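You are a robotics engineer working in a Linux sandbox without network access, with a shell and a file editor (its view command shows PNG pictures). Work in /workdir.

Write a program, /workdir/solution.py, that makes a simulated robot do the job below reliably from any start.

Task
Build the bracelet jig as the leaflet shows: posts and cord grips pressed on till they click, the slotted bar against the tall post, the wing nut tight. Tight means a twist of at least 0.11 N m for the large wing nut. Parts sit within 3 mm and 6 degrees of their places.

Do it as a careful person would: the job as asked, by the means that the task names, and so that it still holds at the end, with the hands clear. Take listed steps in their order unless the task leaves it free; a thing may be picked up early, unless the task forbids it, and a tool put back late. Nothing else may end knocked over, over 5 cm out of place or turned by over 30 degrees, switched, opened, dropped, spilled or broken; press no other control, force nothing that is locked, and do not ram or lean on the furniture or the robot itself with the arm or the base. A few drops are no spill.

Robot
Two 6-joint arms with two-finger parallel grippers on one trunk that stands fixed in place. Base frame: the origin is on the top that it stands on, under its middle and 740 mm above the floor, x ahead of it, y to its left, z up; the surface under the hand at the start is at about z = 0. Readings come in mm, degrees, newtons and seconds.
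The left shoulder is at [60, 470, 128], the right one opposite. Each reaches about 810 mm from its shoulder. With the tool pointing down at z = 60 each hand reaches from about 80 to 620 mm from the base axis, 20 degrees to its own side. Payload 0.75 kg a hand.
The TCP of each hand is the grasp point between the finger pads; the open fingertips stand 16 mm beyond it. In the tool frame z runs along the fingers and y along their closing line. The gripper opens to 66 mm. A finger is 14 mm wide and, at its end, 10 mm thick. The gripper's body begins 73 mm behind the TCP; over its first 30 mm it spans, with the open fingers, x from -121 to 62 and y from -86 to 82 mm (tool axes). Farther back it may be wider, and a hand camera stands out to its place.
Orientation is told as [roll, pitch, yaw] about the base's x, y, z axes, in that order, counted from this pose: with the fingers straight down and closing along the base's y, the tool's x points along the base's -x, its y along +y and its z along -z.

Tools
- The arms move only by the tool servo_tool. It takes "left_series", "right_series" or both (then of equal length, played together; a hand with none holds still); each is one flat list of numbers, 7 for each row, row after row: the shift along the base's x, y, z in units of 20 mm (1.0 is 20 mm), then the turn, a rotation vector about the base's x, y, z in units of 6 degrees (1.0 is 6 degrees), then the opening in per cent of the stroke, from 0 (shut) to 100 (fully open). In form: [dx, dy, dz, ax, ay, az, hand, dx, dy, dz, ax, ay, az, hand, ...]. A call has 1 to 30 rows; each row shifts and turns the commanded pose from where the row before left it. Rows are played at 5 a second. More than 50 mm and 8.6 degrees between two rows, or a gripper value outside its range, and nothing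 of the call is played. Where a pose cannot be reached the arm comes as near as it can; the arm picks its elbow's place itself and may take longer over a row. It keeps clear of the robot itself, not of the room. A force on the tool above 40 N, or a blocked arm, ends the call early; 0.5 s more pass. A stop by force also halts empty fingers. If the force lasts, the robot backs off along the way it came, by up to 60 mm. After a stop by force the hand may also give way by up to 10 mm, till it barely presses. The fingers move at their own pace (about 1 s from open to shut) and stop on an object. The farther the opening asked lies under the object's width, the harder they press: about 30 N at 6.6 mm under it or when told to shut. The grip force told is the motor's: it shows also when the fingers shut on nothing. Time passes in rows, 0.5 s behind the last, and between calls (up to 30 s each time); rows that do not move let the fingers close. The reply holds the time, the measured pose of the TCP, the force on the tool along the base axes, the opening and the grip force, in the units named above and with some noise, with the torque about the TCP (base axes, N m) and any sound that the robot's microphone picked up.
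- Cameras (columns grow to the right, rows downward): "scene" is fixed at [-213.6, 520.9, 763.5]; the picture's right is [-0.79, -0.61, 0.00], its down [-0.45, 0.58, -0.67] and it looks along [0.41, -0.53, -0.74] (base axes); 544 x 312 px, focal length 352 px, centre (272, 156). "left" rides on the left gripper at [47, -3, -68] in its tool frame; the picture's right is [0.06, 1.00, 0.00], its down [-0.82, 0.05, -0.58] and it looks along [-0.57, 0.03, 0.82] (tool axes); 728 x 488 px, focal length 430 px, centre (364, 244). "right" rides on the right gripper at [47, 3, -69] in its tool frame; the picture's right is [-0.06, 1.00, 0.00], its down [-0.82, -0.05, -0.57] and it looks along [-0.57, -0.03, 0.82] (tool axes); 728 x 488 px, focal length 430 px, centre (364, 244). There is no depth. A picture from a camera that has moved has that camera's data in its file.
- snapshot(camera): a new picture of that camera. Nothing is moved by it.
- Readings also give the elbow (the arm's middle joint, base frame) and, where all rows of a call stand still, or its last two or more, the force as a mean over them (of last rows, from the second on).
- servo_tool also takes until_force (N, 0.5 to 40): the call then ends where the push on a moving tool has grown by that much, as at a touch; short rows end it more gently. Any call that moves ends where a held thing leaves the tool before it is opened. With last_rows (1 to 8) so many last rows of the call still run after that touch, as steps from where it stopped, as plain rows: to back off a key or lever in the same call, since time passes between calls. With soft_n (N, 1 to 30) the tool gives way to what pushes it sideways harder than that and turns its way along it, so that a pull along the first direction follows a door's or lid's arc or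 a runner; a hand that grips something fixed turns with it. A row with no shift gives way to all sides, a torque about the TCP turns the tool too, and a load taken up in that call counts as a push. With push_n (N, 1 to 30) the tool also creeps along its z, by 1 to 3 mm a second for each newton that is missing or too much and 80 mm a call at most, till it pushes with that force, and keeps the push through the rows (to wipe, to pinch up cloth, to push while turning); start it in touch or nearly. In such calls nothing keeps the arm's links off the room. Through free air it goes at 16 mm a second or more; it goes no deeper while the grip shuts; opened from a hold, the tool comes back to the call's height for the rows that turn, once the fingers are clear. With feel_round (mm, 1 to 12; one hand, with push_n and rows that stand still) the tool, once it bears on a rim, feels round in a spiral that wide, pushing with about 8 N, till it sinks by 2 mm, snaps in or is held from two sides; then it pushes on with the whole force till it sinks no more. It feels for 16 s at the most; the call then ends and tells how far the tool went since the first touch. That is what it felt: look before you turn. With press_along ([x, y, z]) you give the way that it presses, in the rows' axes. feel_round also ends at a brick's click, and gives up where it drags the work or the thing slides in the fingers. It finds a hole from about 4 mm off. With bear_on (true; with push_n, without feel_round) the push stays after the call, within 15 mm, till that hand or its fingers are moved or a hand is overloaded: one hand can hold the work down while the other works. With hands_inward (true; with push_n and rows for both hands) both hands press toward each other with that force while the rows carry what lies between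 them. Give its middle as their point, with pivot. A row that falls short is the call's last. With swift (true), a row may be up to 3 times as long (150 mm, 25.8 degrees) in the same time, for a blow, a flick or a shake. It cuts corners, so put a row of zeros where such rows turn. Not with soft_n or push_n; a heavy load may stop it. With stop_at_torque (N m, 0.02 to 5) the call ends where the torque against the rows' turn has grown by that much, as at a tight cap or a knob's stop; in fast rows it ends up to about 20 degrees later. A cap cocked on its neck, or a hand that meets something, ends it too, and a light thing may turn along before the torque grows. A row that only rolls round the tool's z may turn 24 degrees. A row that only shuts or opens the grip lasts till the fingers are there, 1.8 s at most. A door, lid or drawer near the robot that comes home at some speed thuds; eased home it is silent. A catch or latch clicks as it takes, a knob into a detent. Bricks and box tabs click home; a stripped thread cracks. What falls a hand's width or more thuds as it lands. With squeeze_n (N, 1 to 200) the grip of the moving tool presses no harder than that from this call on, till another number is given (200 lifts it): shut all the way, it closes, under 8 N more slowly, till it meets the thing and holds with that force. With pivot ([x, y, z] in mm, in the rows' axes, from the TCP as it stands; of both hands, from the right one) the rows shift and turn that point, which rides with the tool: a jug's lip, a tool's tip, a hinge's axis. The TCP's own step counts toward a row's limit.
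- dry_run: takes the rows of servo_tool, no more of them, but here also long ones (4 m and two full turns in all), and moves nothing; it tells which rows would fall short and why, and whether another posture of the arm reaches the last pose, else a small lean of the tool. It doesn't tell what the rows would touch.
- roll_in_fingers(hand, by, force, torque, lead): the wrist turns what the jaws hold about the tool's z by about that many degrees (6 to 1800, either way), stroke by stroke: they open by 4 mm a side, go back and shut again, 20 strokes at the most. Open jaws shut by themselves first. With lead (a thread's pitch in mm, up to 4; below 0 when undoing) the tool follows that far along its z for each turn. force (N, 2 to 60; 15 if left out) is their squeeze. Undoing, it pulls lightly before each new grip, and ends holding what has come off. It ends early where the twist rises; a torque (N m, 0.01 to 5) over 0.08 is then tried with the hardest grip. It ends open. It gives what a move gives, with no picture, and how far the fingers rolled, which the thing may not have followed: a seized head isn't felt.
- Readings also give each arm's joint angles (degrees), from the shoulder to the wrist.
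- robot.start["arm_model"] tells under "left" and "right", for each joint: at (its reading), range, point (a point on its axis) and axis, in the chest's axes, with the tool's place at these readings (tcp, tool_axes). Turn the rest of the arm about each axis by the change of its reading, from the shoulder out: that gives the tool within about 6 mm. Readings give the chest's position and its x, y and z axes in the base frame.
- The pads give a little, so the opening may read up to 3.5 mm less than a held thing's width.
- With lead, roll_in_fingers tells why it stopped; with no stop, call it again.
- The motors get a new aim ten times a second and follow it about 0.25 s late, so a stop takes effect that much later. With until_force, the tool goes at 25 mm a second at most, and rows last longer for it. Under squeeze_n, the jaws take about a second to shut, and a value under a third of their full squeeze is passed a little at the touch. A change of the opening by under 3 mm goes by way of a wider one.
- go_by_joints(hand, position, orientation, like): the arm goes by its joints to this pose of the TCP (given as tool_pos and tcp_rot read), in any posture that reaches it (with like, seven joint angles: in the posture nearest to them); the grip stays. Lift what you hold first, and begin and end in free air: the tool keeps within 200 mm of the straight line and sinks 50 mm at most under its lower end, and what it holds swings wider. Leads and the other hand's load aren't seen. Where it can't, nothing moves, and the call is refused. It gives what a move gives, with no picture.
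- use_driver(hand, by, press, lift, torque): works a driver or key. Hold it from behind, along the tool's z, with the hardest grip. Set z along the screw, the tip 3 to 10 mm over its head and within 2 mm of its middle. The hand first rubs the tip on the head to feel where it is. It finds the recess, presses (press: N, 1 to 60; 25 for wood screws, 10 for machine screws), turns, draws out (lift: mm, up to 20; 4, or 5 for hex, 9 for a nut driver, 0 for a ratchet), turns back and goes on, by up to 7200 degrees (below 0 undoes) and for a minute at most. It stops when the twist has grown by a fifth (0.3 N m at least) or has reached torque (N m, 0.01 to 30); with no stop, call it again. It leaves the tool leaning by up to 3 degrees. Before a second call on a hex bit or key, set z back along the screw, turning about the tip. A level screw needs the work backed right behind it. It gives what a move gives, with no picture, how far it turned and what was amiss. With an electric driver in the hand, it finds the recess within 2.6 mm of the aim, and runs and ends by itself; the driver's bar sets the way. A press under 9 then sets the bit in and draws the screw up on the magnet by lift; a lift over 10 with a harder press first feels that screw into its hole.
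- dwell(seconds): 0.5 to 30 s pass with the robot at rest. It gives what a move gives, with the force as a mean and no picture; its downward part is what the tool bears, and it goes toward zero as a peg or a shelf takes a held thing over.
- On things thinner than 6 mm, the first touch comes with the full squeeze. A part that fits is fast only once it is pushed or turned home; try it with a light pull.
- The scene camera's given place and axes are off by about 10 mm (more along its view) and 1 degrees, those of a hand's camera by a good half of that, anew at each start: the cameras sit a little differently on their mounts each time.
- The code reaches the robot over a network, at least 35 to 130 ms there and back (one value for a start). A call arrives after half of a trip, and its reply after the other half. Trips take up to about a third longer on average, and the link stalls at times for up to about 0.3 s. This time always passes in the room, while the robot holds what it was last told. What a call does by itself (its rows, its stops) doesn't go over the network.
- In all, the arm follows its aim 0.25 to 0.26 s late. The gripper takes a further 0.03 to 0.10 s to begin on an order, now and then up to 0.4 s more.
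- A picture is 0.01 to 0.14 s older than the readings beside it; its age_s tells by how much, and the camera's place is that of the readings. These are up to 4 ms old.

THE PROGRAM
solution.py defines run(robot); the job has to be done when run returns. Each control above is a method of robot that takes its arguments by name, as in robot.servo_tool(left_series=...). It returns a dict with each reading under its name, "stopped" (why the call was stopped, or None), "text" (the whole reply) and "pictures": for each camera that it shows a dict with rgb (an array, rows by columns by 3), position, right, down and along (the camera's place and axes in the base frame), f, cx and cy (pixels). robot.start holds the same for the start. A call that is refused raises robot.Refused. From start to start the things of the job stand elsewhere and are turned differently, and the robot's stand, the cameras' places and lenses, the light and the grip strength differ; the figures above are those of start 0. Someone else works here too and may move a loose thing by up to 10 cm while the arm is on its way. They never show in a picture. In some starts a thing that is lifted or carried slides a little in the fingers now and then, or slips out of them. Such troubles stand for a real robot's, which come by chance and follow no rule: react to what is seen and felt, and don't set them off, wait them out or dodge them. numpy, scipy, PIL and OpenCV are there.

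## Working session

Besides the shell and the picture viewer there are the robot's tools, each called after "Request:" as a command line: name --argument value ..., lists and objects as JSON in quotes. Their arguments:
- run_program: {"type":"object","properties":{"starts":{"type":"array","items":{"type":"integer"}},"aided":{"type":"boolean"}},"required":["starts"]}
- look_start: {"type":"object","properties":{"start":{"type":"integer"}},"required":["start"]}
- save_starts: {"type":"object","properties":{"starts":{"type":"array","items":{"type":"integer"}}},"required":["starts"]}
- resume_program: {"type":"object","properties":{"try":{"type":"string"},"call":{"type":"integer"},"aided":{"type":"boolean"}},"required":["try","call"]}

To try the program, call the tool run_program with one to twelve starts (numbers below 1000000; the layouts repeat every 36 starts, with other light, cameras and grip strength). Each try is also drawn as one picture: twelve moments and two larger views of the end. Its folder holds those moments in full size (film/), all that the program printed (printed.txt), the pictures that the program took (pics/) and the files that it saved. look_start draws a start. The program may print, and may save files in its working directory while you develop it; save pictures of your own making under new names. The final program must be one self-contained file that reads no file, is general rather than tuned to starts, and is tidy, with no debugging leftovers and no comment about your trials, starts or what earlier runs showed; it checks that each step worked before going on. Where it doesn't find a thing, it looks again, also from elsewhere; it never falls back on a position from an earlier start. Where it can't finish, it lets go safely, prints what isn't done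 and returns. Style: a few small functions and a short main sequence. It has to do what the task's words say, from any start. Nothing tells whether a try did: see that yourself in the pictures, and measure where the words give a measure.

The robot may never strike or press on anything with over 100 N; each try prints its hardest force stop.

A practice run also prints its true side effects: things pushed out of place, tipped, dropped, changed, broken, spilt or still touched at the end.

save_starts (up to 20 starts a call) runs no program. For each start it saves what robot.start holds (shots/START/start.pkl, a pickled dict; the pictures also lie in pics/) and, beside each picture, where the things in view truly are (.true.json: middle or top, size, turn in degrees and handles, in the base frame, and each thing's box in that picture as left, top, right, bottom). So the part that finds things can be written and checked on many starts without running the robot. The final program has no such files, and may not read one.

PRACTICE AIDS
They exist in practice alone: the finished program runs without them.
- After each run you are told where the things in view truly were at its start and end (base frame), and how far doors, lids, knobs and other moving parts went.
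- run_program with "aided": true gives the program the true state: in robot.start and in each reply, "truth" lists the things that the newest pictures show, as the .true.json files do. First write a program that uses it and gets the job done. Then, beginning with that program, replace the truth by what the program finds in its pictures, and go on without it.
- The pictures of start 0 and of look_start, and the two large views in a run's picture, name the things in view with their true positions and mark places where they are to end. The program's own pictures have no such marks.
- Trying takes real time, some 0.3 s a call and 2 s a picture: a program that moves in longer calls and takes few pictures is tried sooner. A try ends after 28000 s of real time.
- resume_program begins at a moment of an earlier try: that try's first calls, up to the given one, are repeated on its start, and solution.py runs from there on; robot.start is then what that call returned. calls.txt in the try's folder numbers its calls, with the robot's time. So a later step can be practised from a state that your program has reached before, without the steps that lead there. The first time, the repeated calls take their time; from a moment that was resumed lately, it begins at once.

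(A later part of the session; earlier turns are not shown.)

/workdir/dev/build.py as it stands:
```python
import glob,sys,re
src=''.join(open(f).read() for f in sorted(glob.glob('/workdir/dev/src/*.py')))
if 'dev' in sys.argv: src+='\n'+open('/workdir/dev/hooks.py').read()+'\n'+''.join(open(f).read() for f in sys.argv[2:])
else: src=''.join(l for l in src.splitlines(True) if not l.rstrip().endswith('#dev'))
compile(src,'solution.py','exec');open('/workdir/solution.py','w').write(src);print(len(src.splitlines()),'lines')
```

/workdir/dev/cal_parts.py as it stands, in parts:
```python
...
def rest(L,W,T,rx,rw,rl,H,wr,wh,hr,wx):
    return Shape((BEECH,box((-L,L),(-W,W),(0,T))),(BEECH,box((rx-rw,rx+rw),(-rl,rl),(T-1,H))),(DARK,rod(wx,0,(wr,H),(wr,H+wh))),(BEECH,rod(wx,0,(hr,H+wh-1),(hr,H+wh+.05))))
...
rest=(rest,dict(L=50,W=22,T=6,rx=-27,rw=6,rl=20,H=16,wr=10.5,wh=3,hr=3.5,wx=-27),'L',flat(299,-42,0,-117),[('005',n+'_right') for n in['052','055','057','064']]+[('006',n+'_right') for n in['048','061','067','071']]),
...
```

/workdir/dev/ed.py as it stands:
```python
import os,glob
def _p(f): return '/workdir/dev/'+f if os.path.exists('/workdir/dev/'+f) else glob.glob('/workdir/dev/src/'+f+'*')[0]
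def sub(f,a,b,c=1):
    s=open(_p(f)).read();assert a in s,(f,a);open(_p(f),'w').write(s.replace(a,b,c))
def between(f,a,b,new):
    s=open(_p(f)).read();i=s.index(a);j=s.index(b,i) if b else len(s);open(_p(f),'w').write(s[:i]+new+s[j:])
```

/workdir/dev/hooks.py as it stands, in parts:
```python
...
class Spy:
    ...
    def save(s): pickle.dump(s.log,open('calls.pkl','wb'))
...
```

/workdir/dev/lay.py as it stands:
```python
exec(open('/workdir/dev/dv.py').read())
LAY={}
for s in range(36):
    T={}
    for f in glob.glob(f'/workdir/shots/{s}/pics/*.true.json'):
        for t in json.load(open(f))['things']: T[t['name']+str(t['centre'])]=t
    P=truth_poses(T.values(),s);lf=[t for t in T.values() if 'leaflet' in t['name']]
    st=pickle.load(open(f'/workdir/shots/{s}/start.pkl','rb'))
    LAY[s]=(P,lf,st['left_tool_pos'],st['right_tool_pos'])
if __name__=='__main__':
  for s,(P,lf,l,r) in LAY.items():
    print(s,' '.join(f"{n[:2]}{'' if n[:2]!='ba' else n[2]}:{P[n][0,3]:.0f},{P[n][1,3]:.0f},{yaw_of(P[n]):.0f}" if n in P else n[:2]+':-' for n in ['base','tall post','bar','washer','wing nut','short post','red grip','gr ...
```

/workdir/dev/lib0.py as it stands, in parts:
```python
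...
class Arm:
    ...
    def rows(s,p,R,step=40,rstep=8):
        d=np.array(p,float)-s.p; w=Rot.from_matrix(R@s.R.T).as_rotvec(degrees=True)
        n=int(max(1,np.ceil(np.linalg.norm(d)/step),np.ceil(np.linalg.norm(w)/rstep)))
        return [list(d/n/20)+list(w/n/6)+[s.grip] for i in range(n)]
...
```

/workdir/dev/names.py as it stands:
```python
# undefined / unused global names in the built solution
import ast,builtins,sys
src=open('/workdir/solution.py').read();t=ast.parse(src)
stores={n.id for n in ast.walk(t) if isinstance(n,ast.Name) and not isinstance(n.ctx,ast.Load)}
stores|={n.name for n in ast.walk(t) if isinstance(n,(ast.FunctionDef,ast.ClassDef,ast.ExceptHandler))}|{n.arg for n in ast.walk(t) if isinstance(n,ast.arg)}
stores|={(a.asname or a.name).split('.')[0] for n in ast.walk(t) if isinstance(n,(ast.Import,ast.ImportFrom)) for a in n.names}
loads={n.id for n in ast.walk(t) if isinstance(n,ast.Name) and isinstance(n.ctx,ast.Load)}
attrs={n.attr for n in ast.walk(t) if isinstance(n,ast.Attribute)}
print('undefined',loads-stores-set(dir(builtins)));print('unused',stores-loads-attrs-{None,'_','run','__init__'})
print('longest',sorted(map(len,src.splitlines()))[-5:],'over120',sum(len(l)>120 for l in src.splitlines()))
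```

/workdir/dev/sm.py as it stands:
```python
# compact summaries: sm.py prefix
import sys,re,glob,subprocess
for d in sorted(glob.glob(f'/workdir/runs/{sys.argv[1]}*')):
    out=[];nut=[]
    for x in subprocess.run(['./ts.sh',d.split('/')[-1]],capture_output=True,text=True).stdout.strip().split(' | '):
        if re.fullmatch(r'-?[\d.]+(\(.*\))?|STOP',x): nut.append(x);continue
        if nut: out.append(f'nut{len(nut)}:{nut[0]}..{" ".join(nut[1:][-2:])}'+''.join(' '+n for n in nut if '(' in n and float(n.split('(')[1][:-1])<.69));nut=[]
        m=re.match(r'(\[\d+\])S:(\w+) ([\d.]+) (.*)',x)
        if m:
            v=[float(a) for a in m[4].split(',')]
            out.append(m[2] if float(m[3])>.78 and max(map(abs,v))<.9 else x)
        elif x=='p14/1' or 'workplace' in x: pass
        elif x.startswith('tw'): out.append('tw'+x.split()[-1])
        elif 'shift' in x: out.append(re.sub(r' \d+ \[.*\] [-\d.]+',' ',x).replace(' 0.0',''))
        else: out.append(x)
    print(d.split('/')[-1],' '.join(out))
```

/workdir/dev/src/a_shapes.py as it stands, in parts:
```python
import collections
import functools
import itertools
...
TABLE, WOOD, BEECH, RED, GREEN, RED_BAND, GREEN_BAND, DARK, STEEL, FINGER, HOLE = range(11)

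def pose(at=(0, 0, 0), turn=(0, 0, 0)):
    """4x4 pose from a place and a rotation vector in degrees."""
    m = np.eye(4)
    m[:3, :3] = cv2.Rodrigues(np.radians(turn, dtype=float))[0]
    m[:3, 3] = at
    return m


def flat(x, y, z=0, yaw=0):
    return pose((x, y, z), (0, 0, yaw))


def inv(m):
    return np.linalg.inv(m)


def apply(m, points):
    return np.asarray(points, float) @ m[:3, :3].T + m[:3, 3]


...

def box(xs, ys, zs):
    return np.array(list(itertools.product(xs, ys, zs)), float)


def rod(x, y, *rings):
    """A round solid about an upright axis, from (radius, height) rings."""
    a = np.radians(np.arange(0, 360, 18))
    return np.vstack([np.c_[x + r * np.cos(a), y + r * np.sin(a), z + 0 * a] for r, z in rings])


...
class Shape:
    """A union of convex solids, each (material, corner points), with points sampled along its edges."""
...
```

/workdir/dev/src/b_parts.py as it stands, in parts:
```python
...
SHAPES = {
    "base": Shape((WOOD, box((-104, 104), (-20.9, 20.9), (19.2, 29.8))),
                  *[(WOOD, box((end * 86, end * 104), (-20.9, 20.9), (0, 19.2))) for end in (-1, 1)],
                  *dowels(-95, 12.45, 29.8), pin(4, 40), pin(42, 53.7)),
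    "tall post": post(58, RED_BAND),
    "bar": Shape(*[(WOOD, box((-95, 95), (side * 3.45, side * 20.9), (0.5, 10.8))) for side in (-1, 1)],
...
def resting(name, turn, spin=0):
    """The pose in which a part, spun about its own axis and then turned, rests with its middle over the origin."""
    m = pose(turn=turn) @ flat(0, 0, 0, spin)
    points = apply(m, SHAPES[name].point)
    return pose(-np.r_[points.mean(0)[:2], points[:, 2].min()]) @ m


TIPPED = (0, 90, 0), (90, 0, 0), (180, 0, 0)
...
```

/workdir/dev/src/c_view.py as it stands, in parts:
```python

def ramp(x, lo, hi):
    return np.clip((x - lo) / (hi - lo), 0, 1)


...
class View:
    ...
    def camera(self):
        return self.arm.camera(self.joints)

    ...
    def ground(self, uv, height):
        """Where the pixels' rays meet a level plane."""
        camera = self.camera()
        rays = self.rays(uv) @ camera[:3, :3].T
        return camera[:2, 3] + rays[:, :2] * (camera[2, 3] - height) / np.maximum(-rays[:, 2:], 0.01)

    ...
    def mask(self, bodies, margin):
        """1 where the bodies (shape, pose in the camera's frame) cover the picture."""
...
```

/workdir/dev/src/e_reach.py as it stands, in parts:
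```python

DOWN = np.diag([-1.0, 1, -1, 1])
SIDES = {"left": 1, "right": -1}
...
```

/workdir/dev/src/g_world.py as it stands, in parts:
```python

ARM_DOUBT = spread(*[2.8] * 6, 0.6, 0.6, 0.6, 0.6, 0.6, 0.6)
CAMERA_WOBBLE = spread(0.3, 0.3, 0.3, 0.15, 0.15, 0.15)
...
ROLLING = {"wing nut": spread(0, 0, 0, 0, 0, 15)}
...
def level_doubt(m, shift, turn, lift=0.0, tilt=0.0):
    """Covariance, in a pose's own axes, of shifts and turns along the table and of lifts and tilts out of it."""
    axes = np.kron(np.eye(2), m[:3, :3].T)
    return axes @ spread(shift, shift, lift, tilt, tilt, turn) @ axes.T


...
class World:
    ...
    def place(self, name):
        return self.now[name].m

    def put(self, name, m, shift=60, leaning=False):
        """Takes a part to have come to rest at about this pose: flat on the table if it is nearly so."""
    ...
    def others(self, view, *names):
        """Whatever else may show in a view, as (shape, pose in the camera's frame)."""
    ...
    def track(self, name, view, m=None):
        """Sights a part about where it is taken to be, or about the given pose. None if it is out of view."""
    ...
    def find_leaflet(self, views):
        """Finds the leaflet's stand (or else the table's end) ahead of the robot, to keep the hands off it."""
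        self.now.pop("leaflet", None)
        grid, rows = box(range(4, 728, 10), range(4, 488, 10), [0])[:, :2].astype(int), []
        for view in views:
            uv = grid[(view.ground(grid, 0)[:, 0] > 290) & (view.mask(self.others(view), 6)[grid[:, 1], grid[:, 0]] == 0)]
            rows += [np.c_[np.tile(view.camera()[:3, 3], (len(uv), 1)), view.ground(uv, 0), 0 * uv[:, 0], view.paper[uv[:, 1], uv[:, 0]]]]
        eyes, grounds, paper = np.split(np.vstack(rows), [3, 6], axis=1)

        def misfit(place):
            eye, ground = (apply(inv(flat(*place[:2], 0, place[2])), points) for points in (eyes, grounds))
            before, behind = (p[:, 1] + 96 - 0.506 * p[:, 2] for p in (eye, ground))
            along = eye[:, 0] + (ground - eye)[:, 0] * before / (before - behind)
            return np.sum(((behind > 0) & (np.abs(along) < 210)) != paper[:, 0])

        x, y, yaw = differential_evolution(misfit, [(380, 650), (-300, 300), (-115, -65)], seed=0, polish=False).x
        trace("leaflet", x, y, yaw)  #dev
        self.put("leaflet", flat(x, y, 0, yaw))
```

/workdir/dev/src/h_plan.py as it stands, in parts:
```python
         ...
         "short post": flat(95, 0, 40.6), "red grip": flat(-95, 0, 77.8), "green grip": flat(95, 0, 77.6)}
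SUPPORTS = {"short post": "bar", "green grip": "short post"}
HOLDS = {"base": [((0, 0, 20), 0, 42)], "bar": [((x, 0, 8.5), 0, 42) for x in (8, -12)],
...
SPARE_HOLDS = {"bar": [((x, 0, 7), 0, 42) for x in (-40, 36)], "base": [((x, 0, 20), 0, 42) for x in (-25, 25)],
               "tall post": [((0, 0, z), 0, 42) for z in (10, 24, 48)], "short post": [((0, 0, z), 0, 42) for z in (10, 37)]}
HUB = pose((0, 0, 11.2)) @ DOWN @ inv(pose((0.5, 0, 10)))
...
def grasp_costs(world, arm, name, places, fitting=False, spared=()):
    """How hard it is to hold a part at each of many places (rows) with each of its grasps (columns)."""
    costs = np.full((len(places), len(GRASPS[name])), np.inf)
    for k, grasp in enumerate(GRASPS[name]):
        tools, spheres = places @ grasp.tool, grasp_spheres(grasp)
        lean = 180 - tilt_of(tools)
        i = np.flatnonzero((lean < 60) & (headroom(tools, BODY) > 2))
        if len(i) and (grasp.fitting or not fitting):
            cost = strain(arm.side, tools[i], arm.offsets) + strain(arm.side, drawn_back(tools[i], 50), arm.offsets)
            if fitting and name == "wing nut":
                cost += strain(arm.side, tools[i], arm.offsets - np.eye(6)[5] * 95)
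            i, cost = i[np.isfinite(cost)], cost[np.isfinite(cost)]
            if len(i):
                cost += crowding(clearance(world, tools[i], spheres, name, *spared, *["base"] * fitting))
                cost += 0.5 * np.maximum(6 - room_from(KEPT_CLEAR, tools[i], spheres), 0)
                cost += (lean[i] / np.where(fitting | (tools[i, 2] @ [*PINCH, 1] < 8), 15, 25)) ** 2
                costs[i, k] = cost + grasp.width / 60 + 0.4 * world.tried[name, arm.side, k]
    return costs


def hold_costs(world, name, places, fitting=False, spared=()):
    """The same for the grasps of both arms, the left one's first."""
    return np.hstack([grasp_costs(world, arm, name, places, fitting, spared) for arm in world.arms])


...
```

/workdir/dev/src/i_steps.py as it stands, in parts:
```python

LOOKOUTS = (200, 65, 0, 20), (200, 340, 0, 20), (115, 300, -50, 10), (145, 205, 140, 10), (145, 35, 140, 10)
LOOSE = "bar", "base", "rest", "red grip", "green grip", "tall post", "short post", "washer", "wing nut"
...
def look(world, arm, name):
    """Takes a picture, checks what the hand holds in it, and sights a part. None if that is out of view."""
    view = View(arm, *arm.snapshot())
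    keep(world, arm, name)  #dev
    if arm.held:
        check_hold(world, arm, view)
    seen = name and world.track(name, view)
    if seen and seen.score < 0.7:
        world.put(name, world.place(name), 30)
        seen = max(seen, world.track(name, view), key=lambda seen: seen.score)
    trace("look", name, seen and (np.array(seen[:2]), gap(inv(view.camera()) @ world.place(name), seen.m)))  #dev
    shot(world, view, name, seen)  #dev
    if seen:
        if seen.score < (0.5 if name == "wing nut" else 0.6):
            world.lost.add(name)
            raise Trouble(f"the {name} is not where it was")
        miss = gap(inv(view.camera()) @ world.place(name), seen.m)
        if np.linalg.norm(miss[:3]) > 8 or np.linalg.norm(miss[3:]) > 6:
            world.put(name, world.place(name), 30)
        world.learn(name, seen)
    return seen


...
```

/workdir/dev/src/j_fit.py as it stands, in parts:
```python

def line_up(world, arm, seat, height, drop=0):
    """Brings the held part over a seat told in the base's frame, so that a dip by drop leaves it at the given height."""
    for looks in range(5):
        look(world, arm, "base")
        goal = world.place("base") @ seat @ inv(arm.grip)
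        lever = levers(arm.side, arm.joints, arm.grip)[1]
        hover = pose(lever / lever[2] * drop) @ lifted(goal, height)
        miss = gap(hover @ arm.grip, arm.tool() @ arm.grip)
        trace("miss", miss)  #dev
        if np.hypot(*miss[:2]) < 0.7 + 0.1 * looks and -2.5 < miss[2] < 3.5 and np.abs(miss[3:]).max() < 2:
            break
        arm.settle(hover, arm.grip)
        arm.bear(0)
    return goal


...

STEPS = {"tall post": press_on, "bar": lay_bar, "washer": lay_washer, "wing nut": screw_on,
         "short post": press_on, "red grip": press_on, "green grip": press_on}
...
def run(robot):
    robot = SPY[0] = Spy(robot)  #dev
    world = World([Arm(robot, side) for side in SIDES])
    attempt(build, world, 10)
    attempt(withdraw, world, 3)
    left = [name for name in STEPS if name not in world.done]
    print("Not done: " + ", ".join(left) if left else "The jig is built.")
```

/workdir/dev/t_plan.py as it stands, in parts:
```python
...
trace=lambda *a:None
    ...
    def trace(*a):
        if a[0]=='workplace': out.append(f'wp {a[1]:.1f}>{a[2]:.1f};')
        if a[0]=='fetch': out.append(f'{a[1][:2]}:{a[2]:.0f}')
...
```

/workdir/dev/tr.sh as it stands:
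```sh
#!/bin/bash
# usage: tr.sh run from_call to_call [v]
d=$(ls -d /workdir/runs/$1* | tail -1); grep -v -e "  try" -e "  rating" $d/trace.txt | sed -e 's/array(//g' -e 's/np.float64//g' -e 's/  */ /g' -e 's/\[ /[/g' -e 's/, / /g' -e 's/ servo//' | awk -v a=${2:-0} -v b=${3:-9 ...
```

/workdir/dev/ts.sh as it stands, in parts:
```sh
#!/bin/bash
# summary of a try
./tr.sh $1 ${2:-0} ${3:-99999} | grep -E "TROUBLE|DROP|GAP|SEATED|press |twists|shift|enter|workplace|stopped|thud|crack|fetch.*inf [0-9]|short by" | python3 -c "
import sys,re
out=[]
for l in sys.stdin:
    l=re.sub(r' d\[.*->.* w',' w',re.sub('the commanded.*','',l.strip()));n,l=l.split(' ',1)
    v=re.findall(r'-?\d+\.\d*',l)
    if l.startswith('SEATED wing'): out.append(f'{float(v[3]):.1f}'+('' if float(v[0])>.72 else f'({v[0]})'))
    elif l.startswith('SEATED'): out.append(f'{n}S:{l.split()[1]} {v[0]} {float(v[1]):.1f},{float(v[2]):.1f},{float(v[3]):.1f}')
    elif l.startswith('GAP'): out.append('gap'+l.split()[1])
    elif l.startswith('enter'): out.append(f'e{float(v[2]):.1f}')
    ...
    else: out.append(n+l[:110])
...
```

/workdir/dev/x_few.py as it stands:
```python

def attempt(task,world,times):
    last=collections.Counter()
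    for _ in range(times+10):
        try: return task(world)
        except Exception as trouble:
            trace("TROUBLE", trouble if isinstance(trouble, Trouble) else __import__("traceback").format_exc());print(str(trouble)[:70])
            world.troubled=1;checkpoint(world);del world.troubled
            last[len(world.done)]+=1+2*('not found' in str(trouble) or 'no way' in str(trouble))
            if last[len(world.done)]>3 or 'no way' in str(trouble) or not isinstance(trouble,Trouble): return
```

View /workdir/dev/m.png

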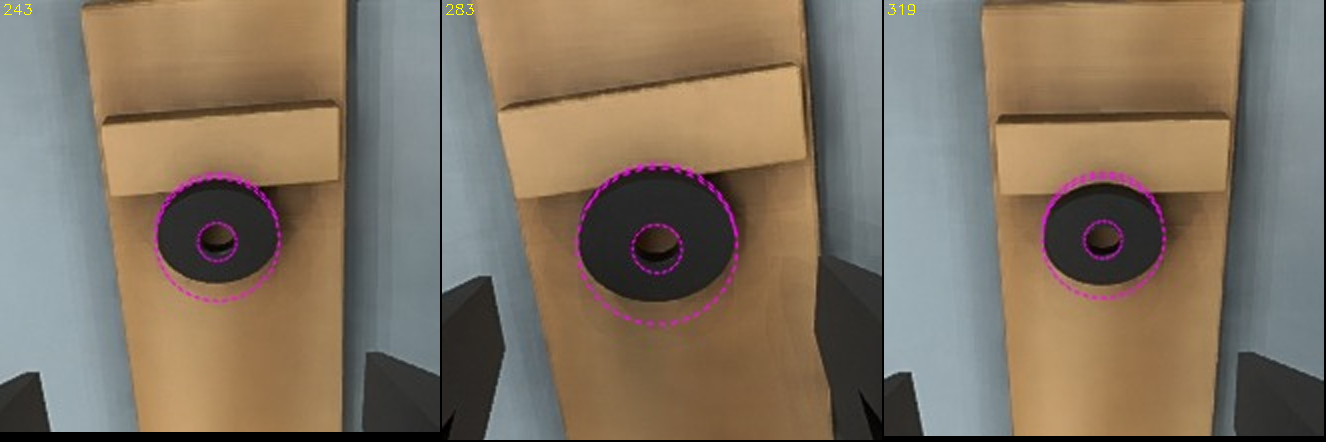

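```bash
cd /workdir/dev; python3 - <<'E'
from ed import *
between('i_','    seen = name and world.track(name, view)\n','    trace("look"','''    seen, least = name and world.track(name, view), 0.5 if name == "wing nut" else 0.6
    for good, leaning in (0.7, False), (least, name != "base"):
        if seen and seen.score < good:
            world.put(name, world.place(name), 30, leaning)
            seen = max(seen, world.track(name, view), key=lambda seen: seen.score)
''')
sub('i_','''seen.score < (0.5 if name == "wing nut" else 0.6):''','''seen.score < least:''')
sub('h_','''"short post": [((0, 0, z), 0, 42) for z in (10, 37)]}''','''"short post": [((0, 0, z), 0, 42) for z in (10, 37)],
               "wing nut": [((0, 0, 9), 0, 12)]}''')
sub('h_','''costs[i, k] = cost + grasp.width / 60 + 0.4 * world.tried[name, arm.side, k]''','''costs[i, k] = cost + grasp.width / 60 + 4 * (grasp.width < 15) + 0.4 * world.tried[name, arm.side, k]''')
E
python3 t_plan.py 6 33 12 8 | sed 's/ta:\|ba:\|wa:\|wi:\|sh:\|re:\|gr://g' | cut -c1-200; awk 'length>120 && !/#dev$/ {print FILENAME":"FNR": "$0}' src/*.py
```

```text
6 wp inf>25.3; MV bas r42/10(185,-30,15) 1 r18/0 1 l42/0 3 r22/0 inf MV win r12/10(135,90,120) 1 l33/0 1 l18/0 1 l24/10 1 r24/0 11s
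33 wp inf>30.2; MV bas r42/0(160,-60,15) 1 r18/10 3 l42/10 3 r22/0 inf MV win r12/10(110,-210,30) 1 r33/0 1 l18/10 2 l24/10 1 r24/0 9s
12 wp inf>34.9; MV bas l42/0(135,150,-105) 1 l18/10 2 l42/0 5 r22/10 inf MV win r33/30(235,30,120) 1 l33/0 1 l18/0 6 l24/0!2 2 r24/0 9s
8 wp inf>29.5; MV bas l42/0(135,150,75) 1 r18/0 1 l42/0 20 MV was r22/0(135,-30,-150) 1 l22/0 inf MV win r33/20(160,-30,-120) 1 l33/0 1 l18/0 2 l49/10 inf MV gre r24/10(210,-30,90) 1 l24/0 15s
src/b_parts.py:52:                    *[(DARK, rod(60, y, (r, 0), (r, top))) for y in (-470, 470) for r, top in ((108, 18), (76, 150))], step=20),
src/b_parts.py:68: LIES = {name: [np.eye(4)] + [resting(name, turn) for turn in TIPPED] for name in SHAPES if "post" in name or "grip" in name}
src/c_view.py:38:         self.fits = np.float16(np.dstack([table, wood, wood, red, green, *bands, dark, 1 - red - green, dark, 1 - dark]))
src/f_arm.py:8:     """One arm. Poses are true ones, in the base frame; the joints' offsets and the skew lead to them from the readings."""
src/f_arm.py:40:         """Aims the joints at one set of angles after the other and lets them come to rest. False after a stop on torque."""
src/f_arm.py:101:         """Corrects till a point of the tool is near its goal: wide misses from above, small ones by the light joints."""
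src/g_world.py:58:         self.shapes["base"] = Shape(*[(kind, apply(seat, points)) for shape, seat in parts for kind, points in shape.solids],
src/g_world.py:129:         doubt = self.doubt(view, m, stay) + level_doubt(m, 2, 2, *((3, 4) if name in self.handled and not stay else (0.3, 0.3)))
src/g_world.py:214:             uv = grid[(view.ground(grid, 0)[:, 0] > 290) & (view.mask(self.others(view), 6)[grid[:, 1], grid[:, 0]] == 0)]
src/g_world.py:215:             rows += [np.c_[np.tile(view.camera()[:3, 3], (len(uv), 1)), view.ground(uv, 0), 0 * uv[:, 0], view.paper[uv[:, 1], uv[:, 0]]]]
src/h_plan.py:3: SEATS = {"tall post": flat(-95, 0, 29.8), "bar": flat(9, 0, 29.8), "washer": flat(42, 0, 40.6), "wing nut": flat(42, 0, 43.6),
src/h_plan.py:11:                "tall post": [((0, 0, z), 0, 42) for z in (10, 24, 48)], "short post": [((0, 0, z), 0, 42) for z in (10, 37)],
src/h_plan.py:25:     """The ways to hold a part; only some from above serve for fitting it, the others for moving it or setting it upright."""
src/h_plan.py:112:     spots = np.array([flat(x, y, 0, yaw) @ lie for x, y, yaw in box(range(110, 311, 25), range(-210, 211, 30), range(0, 360, turn))])
src/h_plan.py:120:     """Poses in which a part can be let go on the table, those it then comes to rest in, and the costs from there by hold.
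src/i_steps.py:94:     """The pose, levelled and raised along the pads if the fingers would reach under the table, and how low they were."""
src/i_steps.py:166:         here, final = hold_costs(world, name, world.place(name)[None]), hold_costs(world, name, world.place("base") @ seats, True)
src/j_fit.py:4:     """Brings the held part over a seat told in the base's frame, so that a dip by drop leaves it at the given height."""
src/j_fit.py:28:     """Fetches a part and lowers it onto its pegs, whose tops stand this high over the seat, till it has sunk below them."""
src/j_fit.py:233:     """Starts the nut by its wing tips, runs it down by its hub, pushing so that the jig cannot turn along, and tightens it."""
```

```bash
cd /workdir/dev; python3 - <<'E'
from ed import *
sub('a_','import collections\n','''"""Builds the bracelet jig.

The hand cameras find the parts by fitting models of them to the pictures, which also shows how far the arms' readings
are off. Each part is then fetched, lined up over its seat, fitted and looked at. After a mishap the hands are freed,
the table is looked over again and the job is taken up where it stands.
"""
import collections
''')
sub('a_','\n\ndef pose(at','\n\n# Poses\n\ndef pose(at')
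sub('a_','def box(xs','# Models of the parts\n\ndef box(xs')
sub('c_','def ramp(','# Seeing\n\ndef ramp(')
sub('e_','DOWN = np','# The arms\n\nDOWN = np')
sub('g_','ARM_DOUBT = ','# Where things are\n\nARM_DOUBT = ')
sub('i_','LOOKOUTS = ','# Finding and moving parts\n\nLOOKOUTS = ')
sub('j_','def line_up(','# Fitting parts\n\ndef line_up(')
sub('j_','STEPS = {','# The job\n\nSTEPS = {')
sub('b_','''                   *[(DARK, rod(60, y, (r, 0), (r, top))) for y in (-470, 470) for r, top in ((108, 18), (76, 150))], step=20),''',
'''                   *[(DARK, rod(60, y, (r, 0), (r, top))) for y in (-470, 470) for r, top in ((108, 18), (76, 150))],
                   step=20),''')
sub('b_','''LIES = {name: [np.eye(4)] + [resting(name, turn) for turn in TIPPED] for name in SHAPES if "post" in name or "grip" in name}''',
'''LIES = {name: [np.eye(4)] + [resting(name, turn) for turn in TIPPED]
        for name in ("tall post", "short post", "red grip", "green grip")}''')
sub('c_','''        self.fits = np.float16(np.dstack([table, wood, wood, red, green, *bands, dark, 1 - red - green, dark, 1 - dark]))''',
'''        fits = [table, wood, wood, red, green, *bands, dark, 1 - red - green, dark, 1 - dark]
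        self.fits = np.dstack(fits).astype(np.float16)''')
sub('f_','''"""One arm. Poses are true ones, in the base frame; the joints' offsets and the skew lead to them from the readings."""''',
'''"""One arm. Its poses are true ones, in the base frame: the readings corrected by joint offsets and a skew."""''')
sub('f_','''"""Aims the joints at one set of angles after the other and lets them come to rest. False after a stop on torque."""''',
'''"""Aims the joints at one set of angles after the other and lets them come to rest. False if stopped short."""''')
sub('f_','''"""Corrects till a point of the tool is near its goal: wide misses from above, small ones by the light joints."""''',
'''"""Brings a point of the tool near its goal: after wide misses from above, after small ones by two joints."""''')
sub('g_','''        self.shapes["base"] = Shape(*[(kind, apply(seat, points)) for shape, seat in parts for kind, points in shape.solids],
                                    hulls=[q @ inv(seat) for shape, seat in parts for q in shape.hulls])''',
'''        solids = [(kind, apply(seat, points)) for shape, seat in parts for kind, points in shape.solids]
        self.shapes["base"] = Shape(*solids, hulls=[q @ inv(seat) for shape, seat in parts for q in shape.hulls])''')
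sub('g_','''        doubt = self.doubt(view, m, stay) + level_doubt(m, 2, 2, *((3, 4) if name in self.handled and not stay else (0.3, 0.3)))
        doubt += ROLLING.get(name, 0)
''','''        slack = (3, 4) if name in self.handled and not stay else (0.3, 0.3)
        doubt = self.doubt(view, m, stay) + level_doubt(m, 2, 2, *slack) + ROLLING.get(name, 0)
''')
between('g_','            uv = grid[(view.ground(grid, 0)','        eyes, grounds','''            hidden = view.mask(self.others(view), 6)[grid[:, 1], grid[:, 0]]
            uv = grid[(view.ground(grid, 0)[:, 0] > 290) & (hidden == 0)]
            eye = np.tile(view.camera()[:3, 3], (len(uv), 1))
            rows.append(np.c_[eye, view.ground(uv, 0), np.zeros(len(uv)), view.paper[uv[:, 1], uv[:, 0]]])
''')
between('h_','SEATS = {','SUPPORTS','''# Planning

SEATS = {"tall post": flat(-95, 0, 29.8), "bar": flat(9, 0, 29.8), "washer": flat(42, 0, 40.6),
         "wing nut": flat(42, 0, 43.6), "short post": flat(95, 0, 40.6),
         "red grip": flat(-95, 0, 77.8), "green grip": flat(95, 0, 77.6)}
''')
sub('h_','''               "tall post": [((0, 0, z), 0, 42) for z in (10, 24, 48)], "short post": [((0, 0, z), 0, 42) for z in (10, 37)],
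               "wing nut": [((0, 0, 9), 0, 12)]}''','''               "tall post": [((0, 0, z), 0, 42) for z in (10, 24, 48)],
               "short post": [((0, 0, z), 0, 42) for z in (10, 37)], "wing nut": [((0, 0, 9), 0, 12)]}''')
sub('h_','''"""The ways to hold a part; only some from above serve for fitting it, the others for moving it or setting it upright."""''',
'''"""The ways to hold a part: some from above for fitting it, others only for moving it or setting it upright."""''')
sub('h_','''    spots = np.array([flat(x, y, 0, yaw) @ lie for x, y, yaw in box(range(110, 311, 25), range(-210, 211, 30), range(0, 360, turn))])
''','''    grid = box(range(110, 311, 25), range(-210, 211, 30), range(0, 360, turn))
    spots = np.array([flat(x, y, 0, yaw) @ lie for x, y, yaw in grid])
''')
sub('h_','''"""Poses in which a part can be let go on the table, those it then comes to rest in, and the costs from there by hold.''',
'''"""Poses in which a part can be let go on the table, those it then rests in, and the costs from there by hold.''')
sub('i_','''"""The pose, levelled and raised along the pads if the fingers would reach under the table, and how low they were."""''',
'''"""The pose, levelled and raised if the fingers would reach under the table, and how low they were."""''')
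sub('i_','''        here, final = hold_costs(world, name, world.place(name)[None]), hold_costs(world, name, world.place("base") @ seats, True)
''','''        here = hold_costs(world, name, world.place(name)[None])
        final = hold_costs(world, name, world.place("base") @ seats, True)
''')
sub('j_','''"""Brings the held part over a seat told in the base's frame, so that a dip by drop leaves it at the given height."""''',
'''"""Brings the held part to a height over a seat in the base's frame, allowing for the arc of a dip by drop."""''')
sub('j_','''"""Fetches a part and lowers it onto its pegs, whose tops stand this high over the seat, till it has sunk below them."""''',
'''"""Fetches a part and lowers it till it has sunk below the tops of its pegs, which stand entry over the seat."""''')
sub('j_','''"""Starts the nut by its wing tips, runs it down by its hub, pushing so that the jig cannot turn along, and tightens it."""''',
'''"""Starts the nut by its wings, then runs it down and tightens it by its hub, pushing so the jig stays put."""''')
sub('j_','attempt(build, world, 10)','attempt(build, world, 12)')
E
python3 build.py; python3 names.py; python3 build.py dev x_few.py x_drop.py
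```

```text
1632 lines
undefined set()
unused set()
longest [119, 119, 119, 120, 120] over120 0
1748 lines
```

Request:
run_program --starts '[145,154,155,156,157,168]' --aided true

```text
start 145: the program ran to its end; ended at 1695 s after 545 calls; force stops 0; side effects: none; picture: runs/063_start145/film.png
truly, at the start (base frame, mm): ruled jig base middle [192.0, -50.0, 27.0], turned -173.0 degrees; slotted jig bar middle [194.0, 113.0, 12.0], turned -167.0 degrees; nylon washer middle [166.0, -162.0, 18.0], turned -97.0 degrees; tall jig post middle [-46.0, -93.0, 29.0], turned 121.0 degrees; short jig post middle [123.0, 16.0, 23.0], turned 62.0 degrees; cord grip middle [27.0, 194.0, 12.0], turned 159.0 degrees; cord grip middle [57.0, -330.0, 12.0], turned -98.0 degrees; jig leaflet middle [472.0, 94.0, 133.0], turned -93.0 degrees; hardware rest middle [163.0, -189.0, 8.0], turned -97.0 degrees
truly, at the end (base frame, mm): ruled jig base middle [199.0, -48.0, 27.0], turned -171.0 degrees; slotted jig bar middle [192.0, -54.0, 59.0], turned -173.0 degrees; tall jig post middle [293.0, -33.0, 59.0], turned 10.0 degrees; large wing nut middle [206.0, -85.0, 8.0], turned 144.0 degrees; short jig post middle [122.0, 14.0, 23.0], turned 65.0 degrees; cord grip middle [27.0, 194.0, 12.0], turned 159.0 degrees; cord grip middle [57.0, -330.0, 12.0], turned -98.0 degrees; sealed paste pot middle [500.0, 500.0, 42.0], turned -90.0 degrees; masking tape roll middle [520.0, 400.0, 12.0], turned -90.0 degrees; hardware rest middle [163.0, -189.0, 8.0], turned -97.0 degrees
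test drop of tall post
test drop of bar
test drop of washer
test drop of wing nut
the base slid in the fingers
not found: base
Not done: wing nut, short post, red grip, green grip

start 154: the program ran to its end; ended at 2905 s after 1017 calls; force stops 0; side effects: none; picture: runs/063_start154/film.png
truly, at the start (base frame, mm): ruled jig base middle [243.0, -13.0, 27.0], turned -1.0 degrees; slotted jig bar middle [204.0, 145.0, 12.0], turned -88.0 degrees; nylon washer middle [225.0, -134.0, 18.0], turned -68.0 degrees; tall jig post middle [117.0, -225.0, 29.0], turned 122.0 degrees; large wing nut middle [308.0, -196.0, 8.0], turned 71.0 degrees; short jig post middle [40.0, 188.0, 23.0], turned 82.0 degrees; cord grip middle [103.0, 266.0, 12.0], turned -48.0 degrees; cord grip middle [207.0, -305.0, 12.0], turned 116.0 degrees; jig leaflet middle [502.0, 138.0, 133.0], turned -96.0 degrees; hardware rest middle [235.0, -159.0, 8.0], turned -68.0 degrees
truly, at the end (base frame, mm): ruled jig base middle [238.0, 39.0, 27.0], turned -153.0 degrees; slotted jig bar middle [230.0, 34.0, 41.0], turned -153.0 degrees; nylon washer middle [201.0, 19.0, 42.0], turned 28.0 degrees; tall jig post middle [322.0, 82.0, 59.0], turned 27.0 degrees; large wing nut middle [201.0, 19.0, 52.0], turned 175.0 degrees; short jig post middle [154.0, -5.0, 65.0], turned 27.0 degrees; cord grip middle [322.0, 82.0, 90.0], turned 27.0 degrees; cord grip middle [154.0, -5.0, 90.0], turned 27.0 degrees; sealed paste pot middle [550.0, 550.0, 42.0], turned -90.0 degrees; hardware rest middle [232.0, -163.0, 8.0], turned -65.0 degrees; masking tape roll middle [570.0, 450.0, 12.0], turned -90.0 degrees; jig leaflet middle [502.0, 138.0, 133.0], turned -96.0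 degrees
test drop of tall post
test drop of bar
test drop of washer
test drop of wing nut
test drop of short post
test drop of red grip
test drop of green grip
The jig is built.

start 155: the program ran to its end; ended at 1672 s after 567 calls; force stops 0; side effects: none; picture: runs/063_start155/film.png
truly, at the start (base frame, mm): ruled jig base middle [125.0, -110.0, 27.0], turned -93.0 degrees; slotted jig bar middle [216.0, -32.0, 12.0], turned 79.0 degrees; nylon washer middle [300.0, -183.0, 18.0], turned -109.0 degrees; tall jig post middle [197.0, -206.0, 29.0], turned -18.0 degrees; short jig post middle [223.0, 139.0, 23.0], turned 142.0 degrees; cord grip middle [225.0, 256.0, 12.0], turned 27.0 degrees; cord grip middle [223.0, -427.0, 12.0], turned -151.0 degrees; jig leaflet middle [497.0, -91.0, 133.0], turned -98.0 degrees; hardware rest middle [291.0, -209.0, 8.0], turned -109.0 degrees
truly, at the end (base frame, mm): ruled jig base middle [158.0, 39.0, 27.0], turned -28.0 degrees; slotted jig bar middle [169.0, 34.0, 36.0], turned -28.0 degrees; tall jig post middle [74.0, 84.0, 59.0], turned -28.0 degrees; short jig post middle [223.0, 139.0, 23.0], turned 142.0 degrees; cord grip middle [225.0, 256.0, 12.0], turned 27.0 degrees; cord grip middle [223.0, -427.0, 12.0], turned -151.0 degrees; hardware rest middle [291.0, -209.0, 8.0], turned -109.0 degrees; sealed paste pot middle [550.0, 450.0, 42.0], turned -90.0 degrees; masking tape roll middle [570.0, 350.0, 12.0], turned -90.0 degrees
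test drop of tall post
test drop of bar
test drop of washer
the base is not where it was
test drop of wing nut
not found: wing nut
Not done: wing nut, short post, red grip, green grip

start 156: the program ran to its end; ended at 3693 s after 1349 calls; force stops 0; side effects: none; picture: runs/063_start156/film.png
truly, at the start (base frame, mm): ruled jig base middle [90.0, 50.0, 27.0], turned -90.0 degrees; slotted jig bar middle [227.0, 126.0, 12.0], turned 76.0 degrees; nylon washer middle [225.0, -98.0, 18.0], turned -78.0 degrees; tall jig post middle [145.0, -72.0, 29.0], turned -18.0 degrees; large wing nut middle [372.0, -111.0, 8.0], turned 106.0 degrees; short jig post middle [34.0, 107.0, 23.0], turned 154.0 degrees; cord grip middle [116.0, 333.0, 12.0], turned -163.0 degrees; cord grip middle [144.0, -240.0, 12.0], turned 122.0 degrees; jig leaflet middle [445.0, 146.0, 133.0], turned -100.0 degrees; hardware rest middle [230.0, -124.0, 8.0], turned -78.0 degrees; masking tape roll middle [570.0, 450.0, 12.0], turned -90.0 degrees; sealed paste pot middle [550.0, 550.0, 42.0], turned -90.0 degrees
truly, at the end (base frame, mm): ruled jig base middle [203.0, 66.0, 27.0], turned -104.0 degrees; slotted jig bar middle [201.0, 57.0, 41.0], turned -104.0 degrees; nylon washer middle [192.0, 26.0, 42.0], turned 27.0 degrees; tall jig post middle [226.0, 158.0, 59.0], turned 76.0 degrees; large wing nut middle [193.0, 25.0, 52.0], turned 22.0 degrees; short jig post middle [111.0, -154.0, 23.0], turned -179.0 degrees; cord grip middle [116.0, 333.0, 12.0], turned -163.0 degrees; cord grip middle [144.0, -240.0, 12.0], turned 122.0 degrees; sealed paste pot middle [550.0, 550.0, 42.0], turned -90.0 degrees; masking tape roll middle [570.0, 450.0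, 12.0], turned -90.0 degrees; jig leaflet middle [445.0, 146.0, 133.0], turned -100.0 degrees; hardware rest middle [229.0, -125.0, 8.0], turned -77.0 degrees
test drop of tall post
test drop of bar
the base is not where it was
test drop of washer
test drop of wing nut
test drop of short post
the short post did not go onto its seat
the short post did not go onto its seat
the short post did not go onto its seat
Not done: short post, red grip, green grip

start 157: the program ran to its end; ended at 3251 s after 1126 calls; force stops 0; side effects: none; picture: runs/063_start157/film.png
truly, at the start (base frame, mm): ruled jig base middle [90.0, -50.0, 27.0], turned -90.0 degrees; slotted jig bar middle [227.0, 57.0, 12.0], turned 94.0 degrees; nylon washer middle [198.0, -97.0, 18.0], turned -111.0 degrees; tall jig post middle [106.0, -241.0, 29.0], turned 66.0 degrees; large wing nut middle [275.0, -88.0, 8.0], turned -124.0 degrees; short jig post middle [18.0, 142.0, 23.0], turned -62.0 degrees; cord grip middle [286.0, 266.0, 12.0], turned -22.0 degrees; cord grip middle [190.0, -352.0, 12.0], turned 110.0 degrees; jig leaflet middle [515.0, -8.0, 133.0], turned -93.0 degrees; hardware rest middle [188.0, -122.0, 8.0], turned -111.0 degrees; sealed paste pot middle [550.0, 450.0, 42.0], turned -90.0 degrees
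truly, at the end (base frame, mm): ruled jig base middle [186.0, 86.0, 27.0], turned -122.0 degrees; slotted jig bar middle [180.0, 77.0, 41.0], turned -122.0 degrees; nylon washer middle [164.0, 51.0, 42.0], turned 121.0 degrees; tall jig post middle [236.0, 167.0, 59.0], turned 58.0 degrees; large wing nut middle [164.0, 50.0, 52.0], turned -96.0 degrees; short jig post middle [135.0, 5.0, 65.0], turned 58.0 degrees; cord grip middle [236.0, 167.0, 90.0], turned 58.0 degrees; cord grip middle [135.0, 5.0, 90.0], turned 58.0 degrees; hardware rest middle [188.0, -122.0, 8.0], turned -111.0 degrees
test drop of tall post
test drop of bar
the base is not where it was
test drop of washer
test drop of wing nut
test drop of short post
test drop of red grip
test drop of green grip
The jig is built.

start 168: the program ran to its end; ended at 358 s after 106 calls; force stops 0; side effects: none; picture: runs/063_start168/film.png
truly, at the start (base frame, mm): ruled jig base middle [129.0, -51.0, 27.0], turned -93.0 degrees; slotted jig bar middle [265.0, 124.0, 12.0], turned 77.0 degrees; nylon washer middle [227.0, -64.0, 18.0], turned -56.0 degrees; tall jig post middle [115.0, -205.0, 29.0], turned -128.0 degrees; large wing nut middle [260.0, -227.0, 8.0], turned 175.0 degrees; short jig post middle [189.0, 136.0, 23.0], turned -36.0 degrees; cord grip middle [136.0, 279.0, 12.0], turned -11.0 degrees; cord grip middle [295.0, -313.0, 12.0], turned 77.0 degrees; jig leaflet middle [502.0, -92.0, 133.0], turned -91.0 degrees; hardware rest middle [242.0, -87.0, 8.0], turned -56.0 degrees
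truly, at the end (base frame, mm): ruled jig base middle [127.0, -52.0, 27.0], turned -94.0 degrees; slotted jig bar middle [265.0, 124.0, 12.0], turned 77.0 degrees; nylon washer middle [227.0, -64.0, 18.0], turned -56.0 degrees; tall jig post middle [198.0, -103.0, 9.0], turned 104.0 degrees; large wing nut middle [260.0, -227.0, 8.0], turned 175.0 degrees; short jig post middle [189.0, 136.0, 23.0], turned -36.0 degrees; cord grip middle [136.0, 279.0, 12.0], turned -11.0 degrees; cord grip middle [295.0, -313.0, 12.0], turned 77.0 degrees
test drop of tall post
no way to bring the tall post to its seat
Not done: tall post, bar, washer, wing nut, short post, red grip, green grip
```

```bash
cd /workdir/dev; python3 sm.py 063 | sed 's/TROUBLE test drop of/DROP/g; s/ e[0-9.]*//g' | cut -c1-620; python3 - <<'E'
from PIL import Image
import glob
ims=[]
for s in (145,155,168):
    f=sorted(glob.glob(f'/workdir/runs/063_start{s}/film/*'));print(s,[x.split('/')[-1] for x in f][-4:],Image.open(f[-1]).size)
E
```

```text
063_start145 [40]DROP tall post [212.67 -78.72 113.4 ] [42]DROP tall post [77]S:tall 0.09 0.3,-0.1,-0.6 [104]shift tall post  tall [168]DROP bar [186.33 58.92 147.54] [170]DROP bar [203]S:bar 0.93 -0.8,-0.2,-9.9 gap0 bar [264]DROP washer [209.52 -117.43 78.67] [266]DROP washer [301]S:washer 0.01 -7.3,2.7,-0.2 washer [369]DROP wing nut [206.59 -87.14 93.99] [371]DROP wing nut nut1:4.2(0.4).. 4.2(0.4) [432]shift base  [444]TROUBLE the base slid in the fingers [540]TROUBLE not found: base
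063_start154 [39]DROP tall post [139.25 -66.14 110.81] [41]DROP tall post [79]S:tall 0.03 0.6,-1.1,-0.5 tall [149]DROP bar [219.47 109.14 150.12] #150l n5 w54.8 heard: thud [151]DROP bar [187]S:bar 0.97 -0.0,0.3,-9.6 gap0 bar [256]DROP washer [230.33 -123.45 75.51] [258]DROP washer [292]S:washer 0.0 7.8,-0.4,1.3 washer [360]DROP wing nut [297.77 -60.45 85.09] [362]DROP wing nut nut1:5.1(0.39).. 5.1(0.39) [423]shift base  nut9:5.7..2.7 2.2 gap0 bar nut7:2.0..STOP -0.5 tw0.27 [694]DROP short post [154.54 36.66 117.89] [696]DROP short post [730]S:short 0.0 -1.4,-0.1,-0.3 [757]shift short post  short [821]DROP red gr
063_start155 [28]shift base  [56]DROP tall post [195.09 -194.57 73.9 ] [58]DROP tall post [95]S:tall 0.02 -3.2,1.0,0.2 [149]S:tall 0.8 -0.3,1.6,1.0 [158]DROP bar [206.7 -47.44 146.07] [160]DROP bar [193]S:bar 0.95 -1.6,-0.4,-9.4 gap0 bar [267]DROP washer [167.45 -157.36 84.52] [269]DROP washer [302]S:washer 0.0 -5.6,0.3,1.2 [329]shift base  [366]TROUBLE the base is not where it was [432]S:washer 0.9 0.4,-0.1,1.2 [444]DROP wing nut [277.49 -206.36 78.81] [446]DROP wing nut nut1:2.9(0.35).. 2.9(0.35) [562]TROUBLE not found: wing nut
063_start156 [29]shift base  [69]DROP tall post [116.01 143.79 132.28] [71]DROP tall post [106]S:tall 0.06 0.5,1.2,-0.7 [131]shift base  [153]shift tall post  90.0 [170]shift tall post  tall [245]DROP bar [216.29 67.66 144.24] #246l n5 w54.7 heard: thud [247]DROP bar [284]S:bar 0.79 -0.5,0.0,-10.2 [335]TROUBLE the base is not where it was gap0 bar [418]DROP washer [226.65 -101.89 72.31] [420]DROP washer [455]S:washer 0.01 6.1,0.9,1.2 washer [506]shift wing nut  [524]DROP wing nut [218.58 -107.45 244.55] #525r n5 w25.7 heard: thud [526]DROP wing nut nut1:3.5(0.43).. 3.5(0.43) [586]shift base  nut7:5.4..3.2 2.5 gap
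063_start157 [28]shift base  [66]DROP tall post [110.76 -201. 87.99] [68]DROP tall post [105]S:tall 0.04 1.0,0.4,-0.0 tall [172]DROP bar [191.29 107.48 148.42] #173l n5 w54.7 heard: thud [174]DROP bar [210]S:bar 0.95 -1.6,0.1,-9.6 [255]TROUBLE the base is not where it was [293]shift base  gap0 [360]S:bar 0.92 -0.0,-0.6,-1.1 [369]DROP washer [243.57 1.33 87.17] [371]DROP washer [409]S:washer 0.01 7.6,1.2,1.4 [434]shift base  washer [490]DROP wing nut [296.13 -48.4 58.75] [492]DROP wing nut nut1:4.8(0.39).. 4.8(0.39) nut6:4.8..2.8 2.2 gap1 [670]S:bar 0.94 1.0,-0.0,0.0 nut9:2.7..STOP 0.1 tw0.3 [790]DROP short post [
063_start168 [37]DROP tall post [186.74 -73.07 119.38] [39]DROP tall post [76]S:tall 0.05 1.1,0.2,-1.4 [101]TROUBLE no way to bring the tall post to its seat
145 ['08_1067s.png', '09_1271s.png', '10_1494s.png', '11_1695s.png'] (640, 400)
155 ['08_1009s.png', '09_1252s.png', '10_1472s.png', '11_1672s.png'] (640, 400)
168 ['08_215s.png', '09_267s.png', '10_306s.png', '11_358s.png'] (640, 400)
```

```bash
cd /workdir/dev; python3 - <<'E'
from PIL import Image
import glob
out=Image.new('RGB',(1500,440))
for k,s in enumerate((145,155,168)):
    im=Image.open(f'/workdir/runs/063_start{s}/film.png');print(im.size)
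    w,h=im.size;c=im.crop((w//2,int(h*.6),w,h));c.thumbnail((500,440));out.paste(c,(500*k,0))
out.save('m.png')
E
W=170 ./tr.sh 063_start145 404 445 | grep -v "travel\|found" | cut -c1-170 | tail -16;  W=170 ./tr.sh 063_start155 95 562 | grep  "truth.*slot\|SEATED bar\|found wing\|found bar\|GAP" | cut -c1-170 | tail -12; grep "try wing" ../runs/063_start155/trace.txt | tail -30 | sort -k9 -r | head -5;  W=170 ./tr.sh 063_start168 76 101 | grep -v travel | tail -8
```

```text
(1280, 1000)
(1280, 1000)
(1280, 1000)
[405] truth ruledjigba:[197,-49,27]y-173t0z[0,54]
[405] SEATED wing nut 0.4 [0.13 -0.21 4.21 0.15 -0.04 62.47]
[432] CHECKPOINT [-0.8 0.2 -0.8 1.2 -0.3 0.4 -0.1 -0.1 -0.1 0.2 -0.5 0. ] [0.5 0.2 -0.2 -2.8 1.3 -0.1 -0.2 0.2 -0.1 -0.2 -0.6 -0. ]
[432] workplace 32.15 13.88 800
[432] shift base 22 [235. 60. 0.] -75.0 0.0
[432] option base left 22 42 180.0 179.98
[438] look base ([0.9  0.71]) [-0.2  -0.8  -0.15 0.31 0.78 0.38]))
[438] truth ruledjigba:[197,-49,27]y-173t0z[0,54]
[440] look base ([0.88 0.72]) [0.12 -0.63 -0.05 -0.26 0.25 0.12]))
[440] truth ruledjigba:[197,-49,27]y-173t0z[0,54]
[442] grip 41.3 [0.78 -0.23 0.39 0.02 -0.04 -0.19]
[444] held base [0.13 0.16 0.61] [1.71 -0.12 -21.78 0.28 1.69 1.1 ]
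[444] look None None
[444] truth ruledjigba:[197,-47,27]y-170t0z[0,54]
[444] TROUBLE the base slid in the fingers
[444] CHECKPOINT [-0.7 0.2 -0.7 1.1 -0.3 0.5 0. -0. -0. 0.2 -0.5 0. ] [0.6 0.2 -0.3 -2.9 1.3 -0.1 -0.2 0.1 -0.1 -0.2 -0.5 -0. ]
[229] truth slottedjig:[229,-54,29]y64t176z[11,47]
[232] truth ruledjigba:[111,-120,27]y-74t0z[0,54] slottedjig:[162,-119,82]y-74t179z[70,94]
[236] truth ruledjigba:[111,-120,27]y-74t0z[0,54] slottedjig:[114,-135,59]y-74t179z[45,72]
[239] truth ruledjigba:[111,-120,27]y-74t0z[0,54] slottedjig:[115,-134,59]y-74t179z[46,72]
[243] truth ruledjigba:[111,-120,27]y-74t0z[0,54] slottedjig:[115,-135,59]y-74t179z[46,73]
[247] truth ruledjigba:[111,-120,27]y-74t0z[0,54] slottedjig:[114,-134,60]y-74t179z[47,74]
[249] truth slottedjig:[114,-132,36]y-74t176z[18,54]
[255] GAP 0 [0.58 0.58 0.55 0.55 0.51 0.46 0.48 0.48 0.45]
[256] SEATED bar 0.81 [0.6 0.42 -0.29 1.26 -3.45 -0.68]
[508] found wing nut False 0.71
[535] found wing nut False 0.71
[562] found wing nut False 0.71
[535]   try wing nut 2 0.1 [165.79 439.51] [0.75 0.21]
[535]   try wing nut 2 0.1 [165.79 439.51] [0.74 0.04]
[562]   try wing nut 1 0.11 [170.5  512.57] [0.64 0.43]
[535]   try wing nut 1 0.11 [170.5  512.57] [0.64 0.43]
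[562]   try wing nut 1 0.11 [170.5  512.57] [0.62 0.42]
[76] SEATED tall post 0.05 [1.12 0.19 -1.41 -0.6 2.57 -0.24]
[101] found tall post [183.7 -80.41 9.15 -59.89 90. ] 0.94
[101] CHECKPOINT [0. 0.1 -0.6 -2.3 -1.2 -0.9 -0.1 0. -0.1 0.2 -0.5 -0. ] [-0.2 0.1 0.1 -1.3 1.5 0.1 -0.3 -0.2 -0.2 -0.3 -0.6 0. ]
[101] workplace 45.67 45.98 196
[101] fetch tall post inf
[101] via inf
[101] TROUBLE no way to bring the tall post to its seat
[101] CHECKPOINT [0. 0.1 -0.6 -2.3 -1.2 -0.9 -0.1 0. -0.1 0.2 -0.5 -0. ] [-0.2 0.1 0.1 -1.3 1.5 0.1 -0.3 -0.2 -0.2 -0.3 -0.6 0. ]
```

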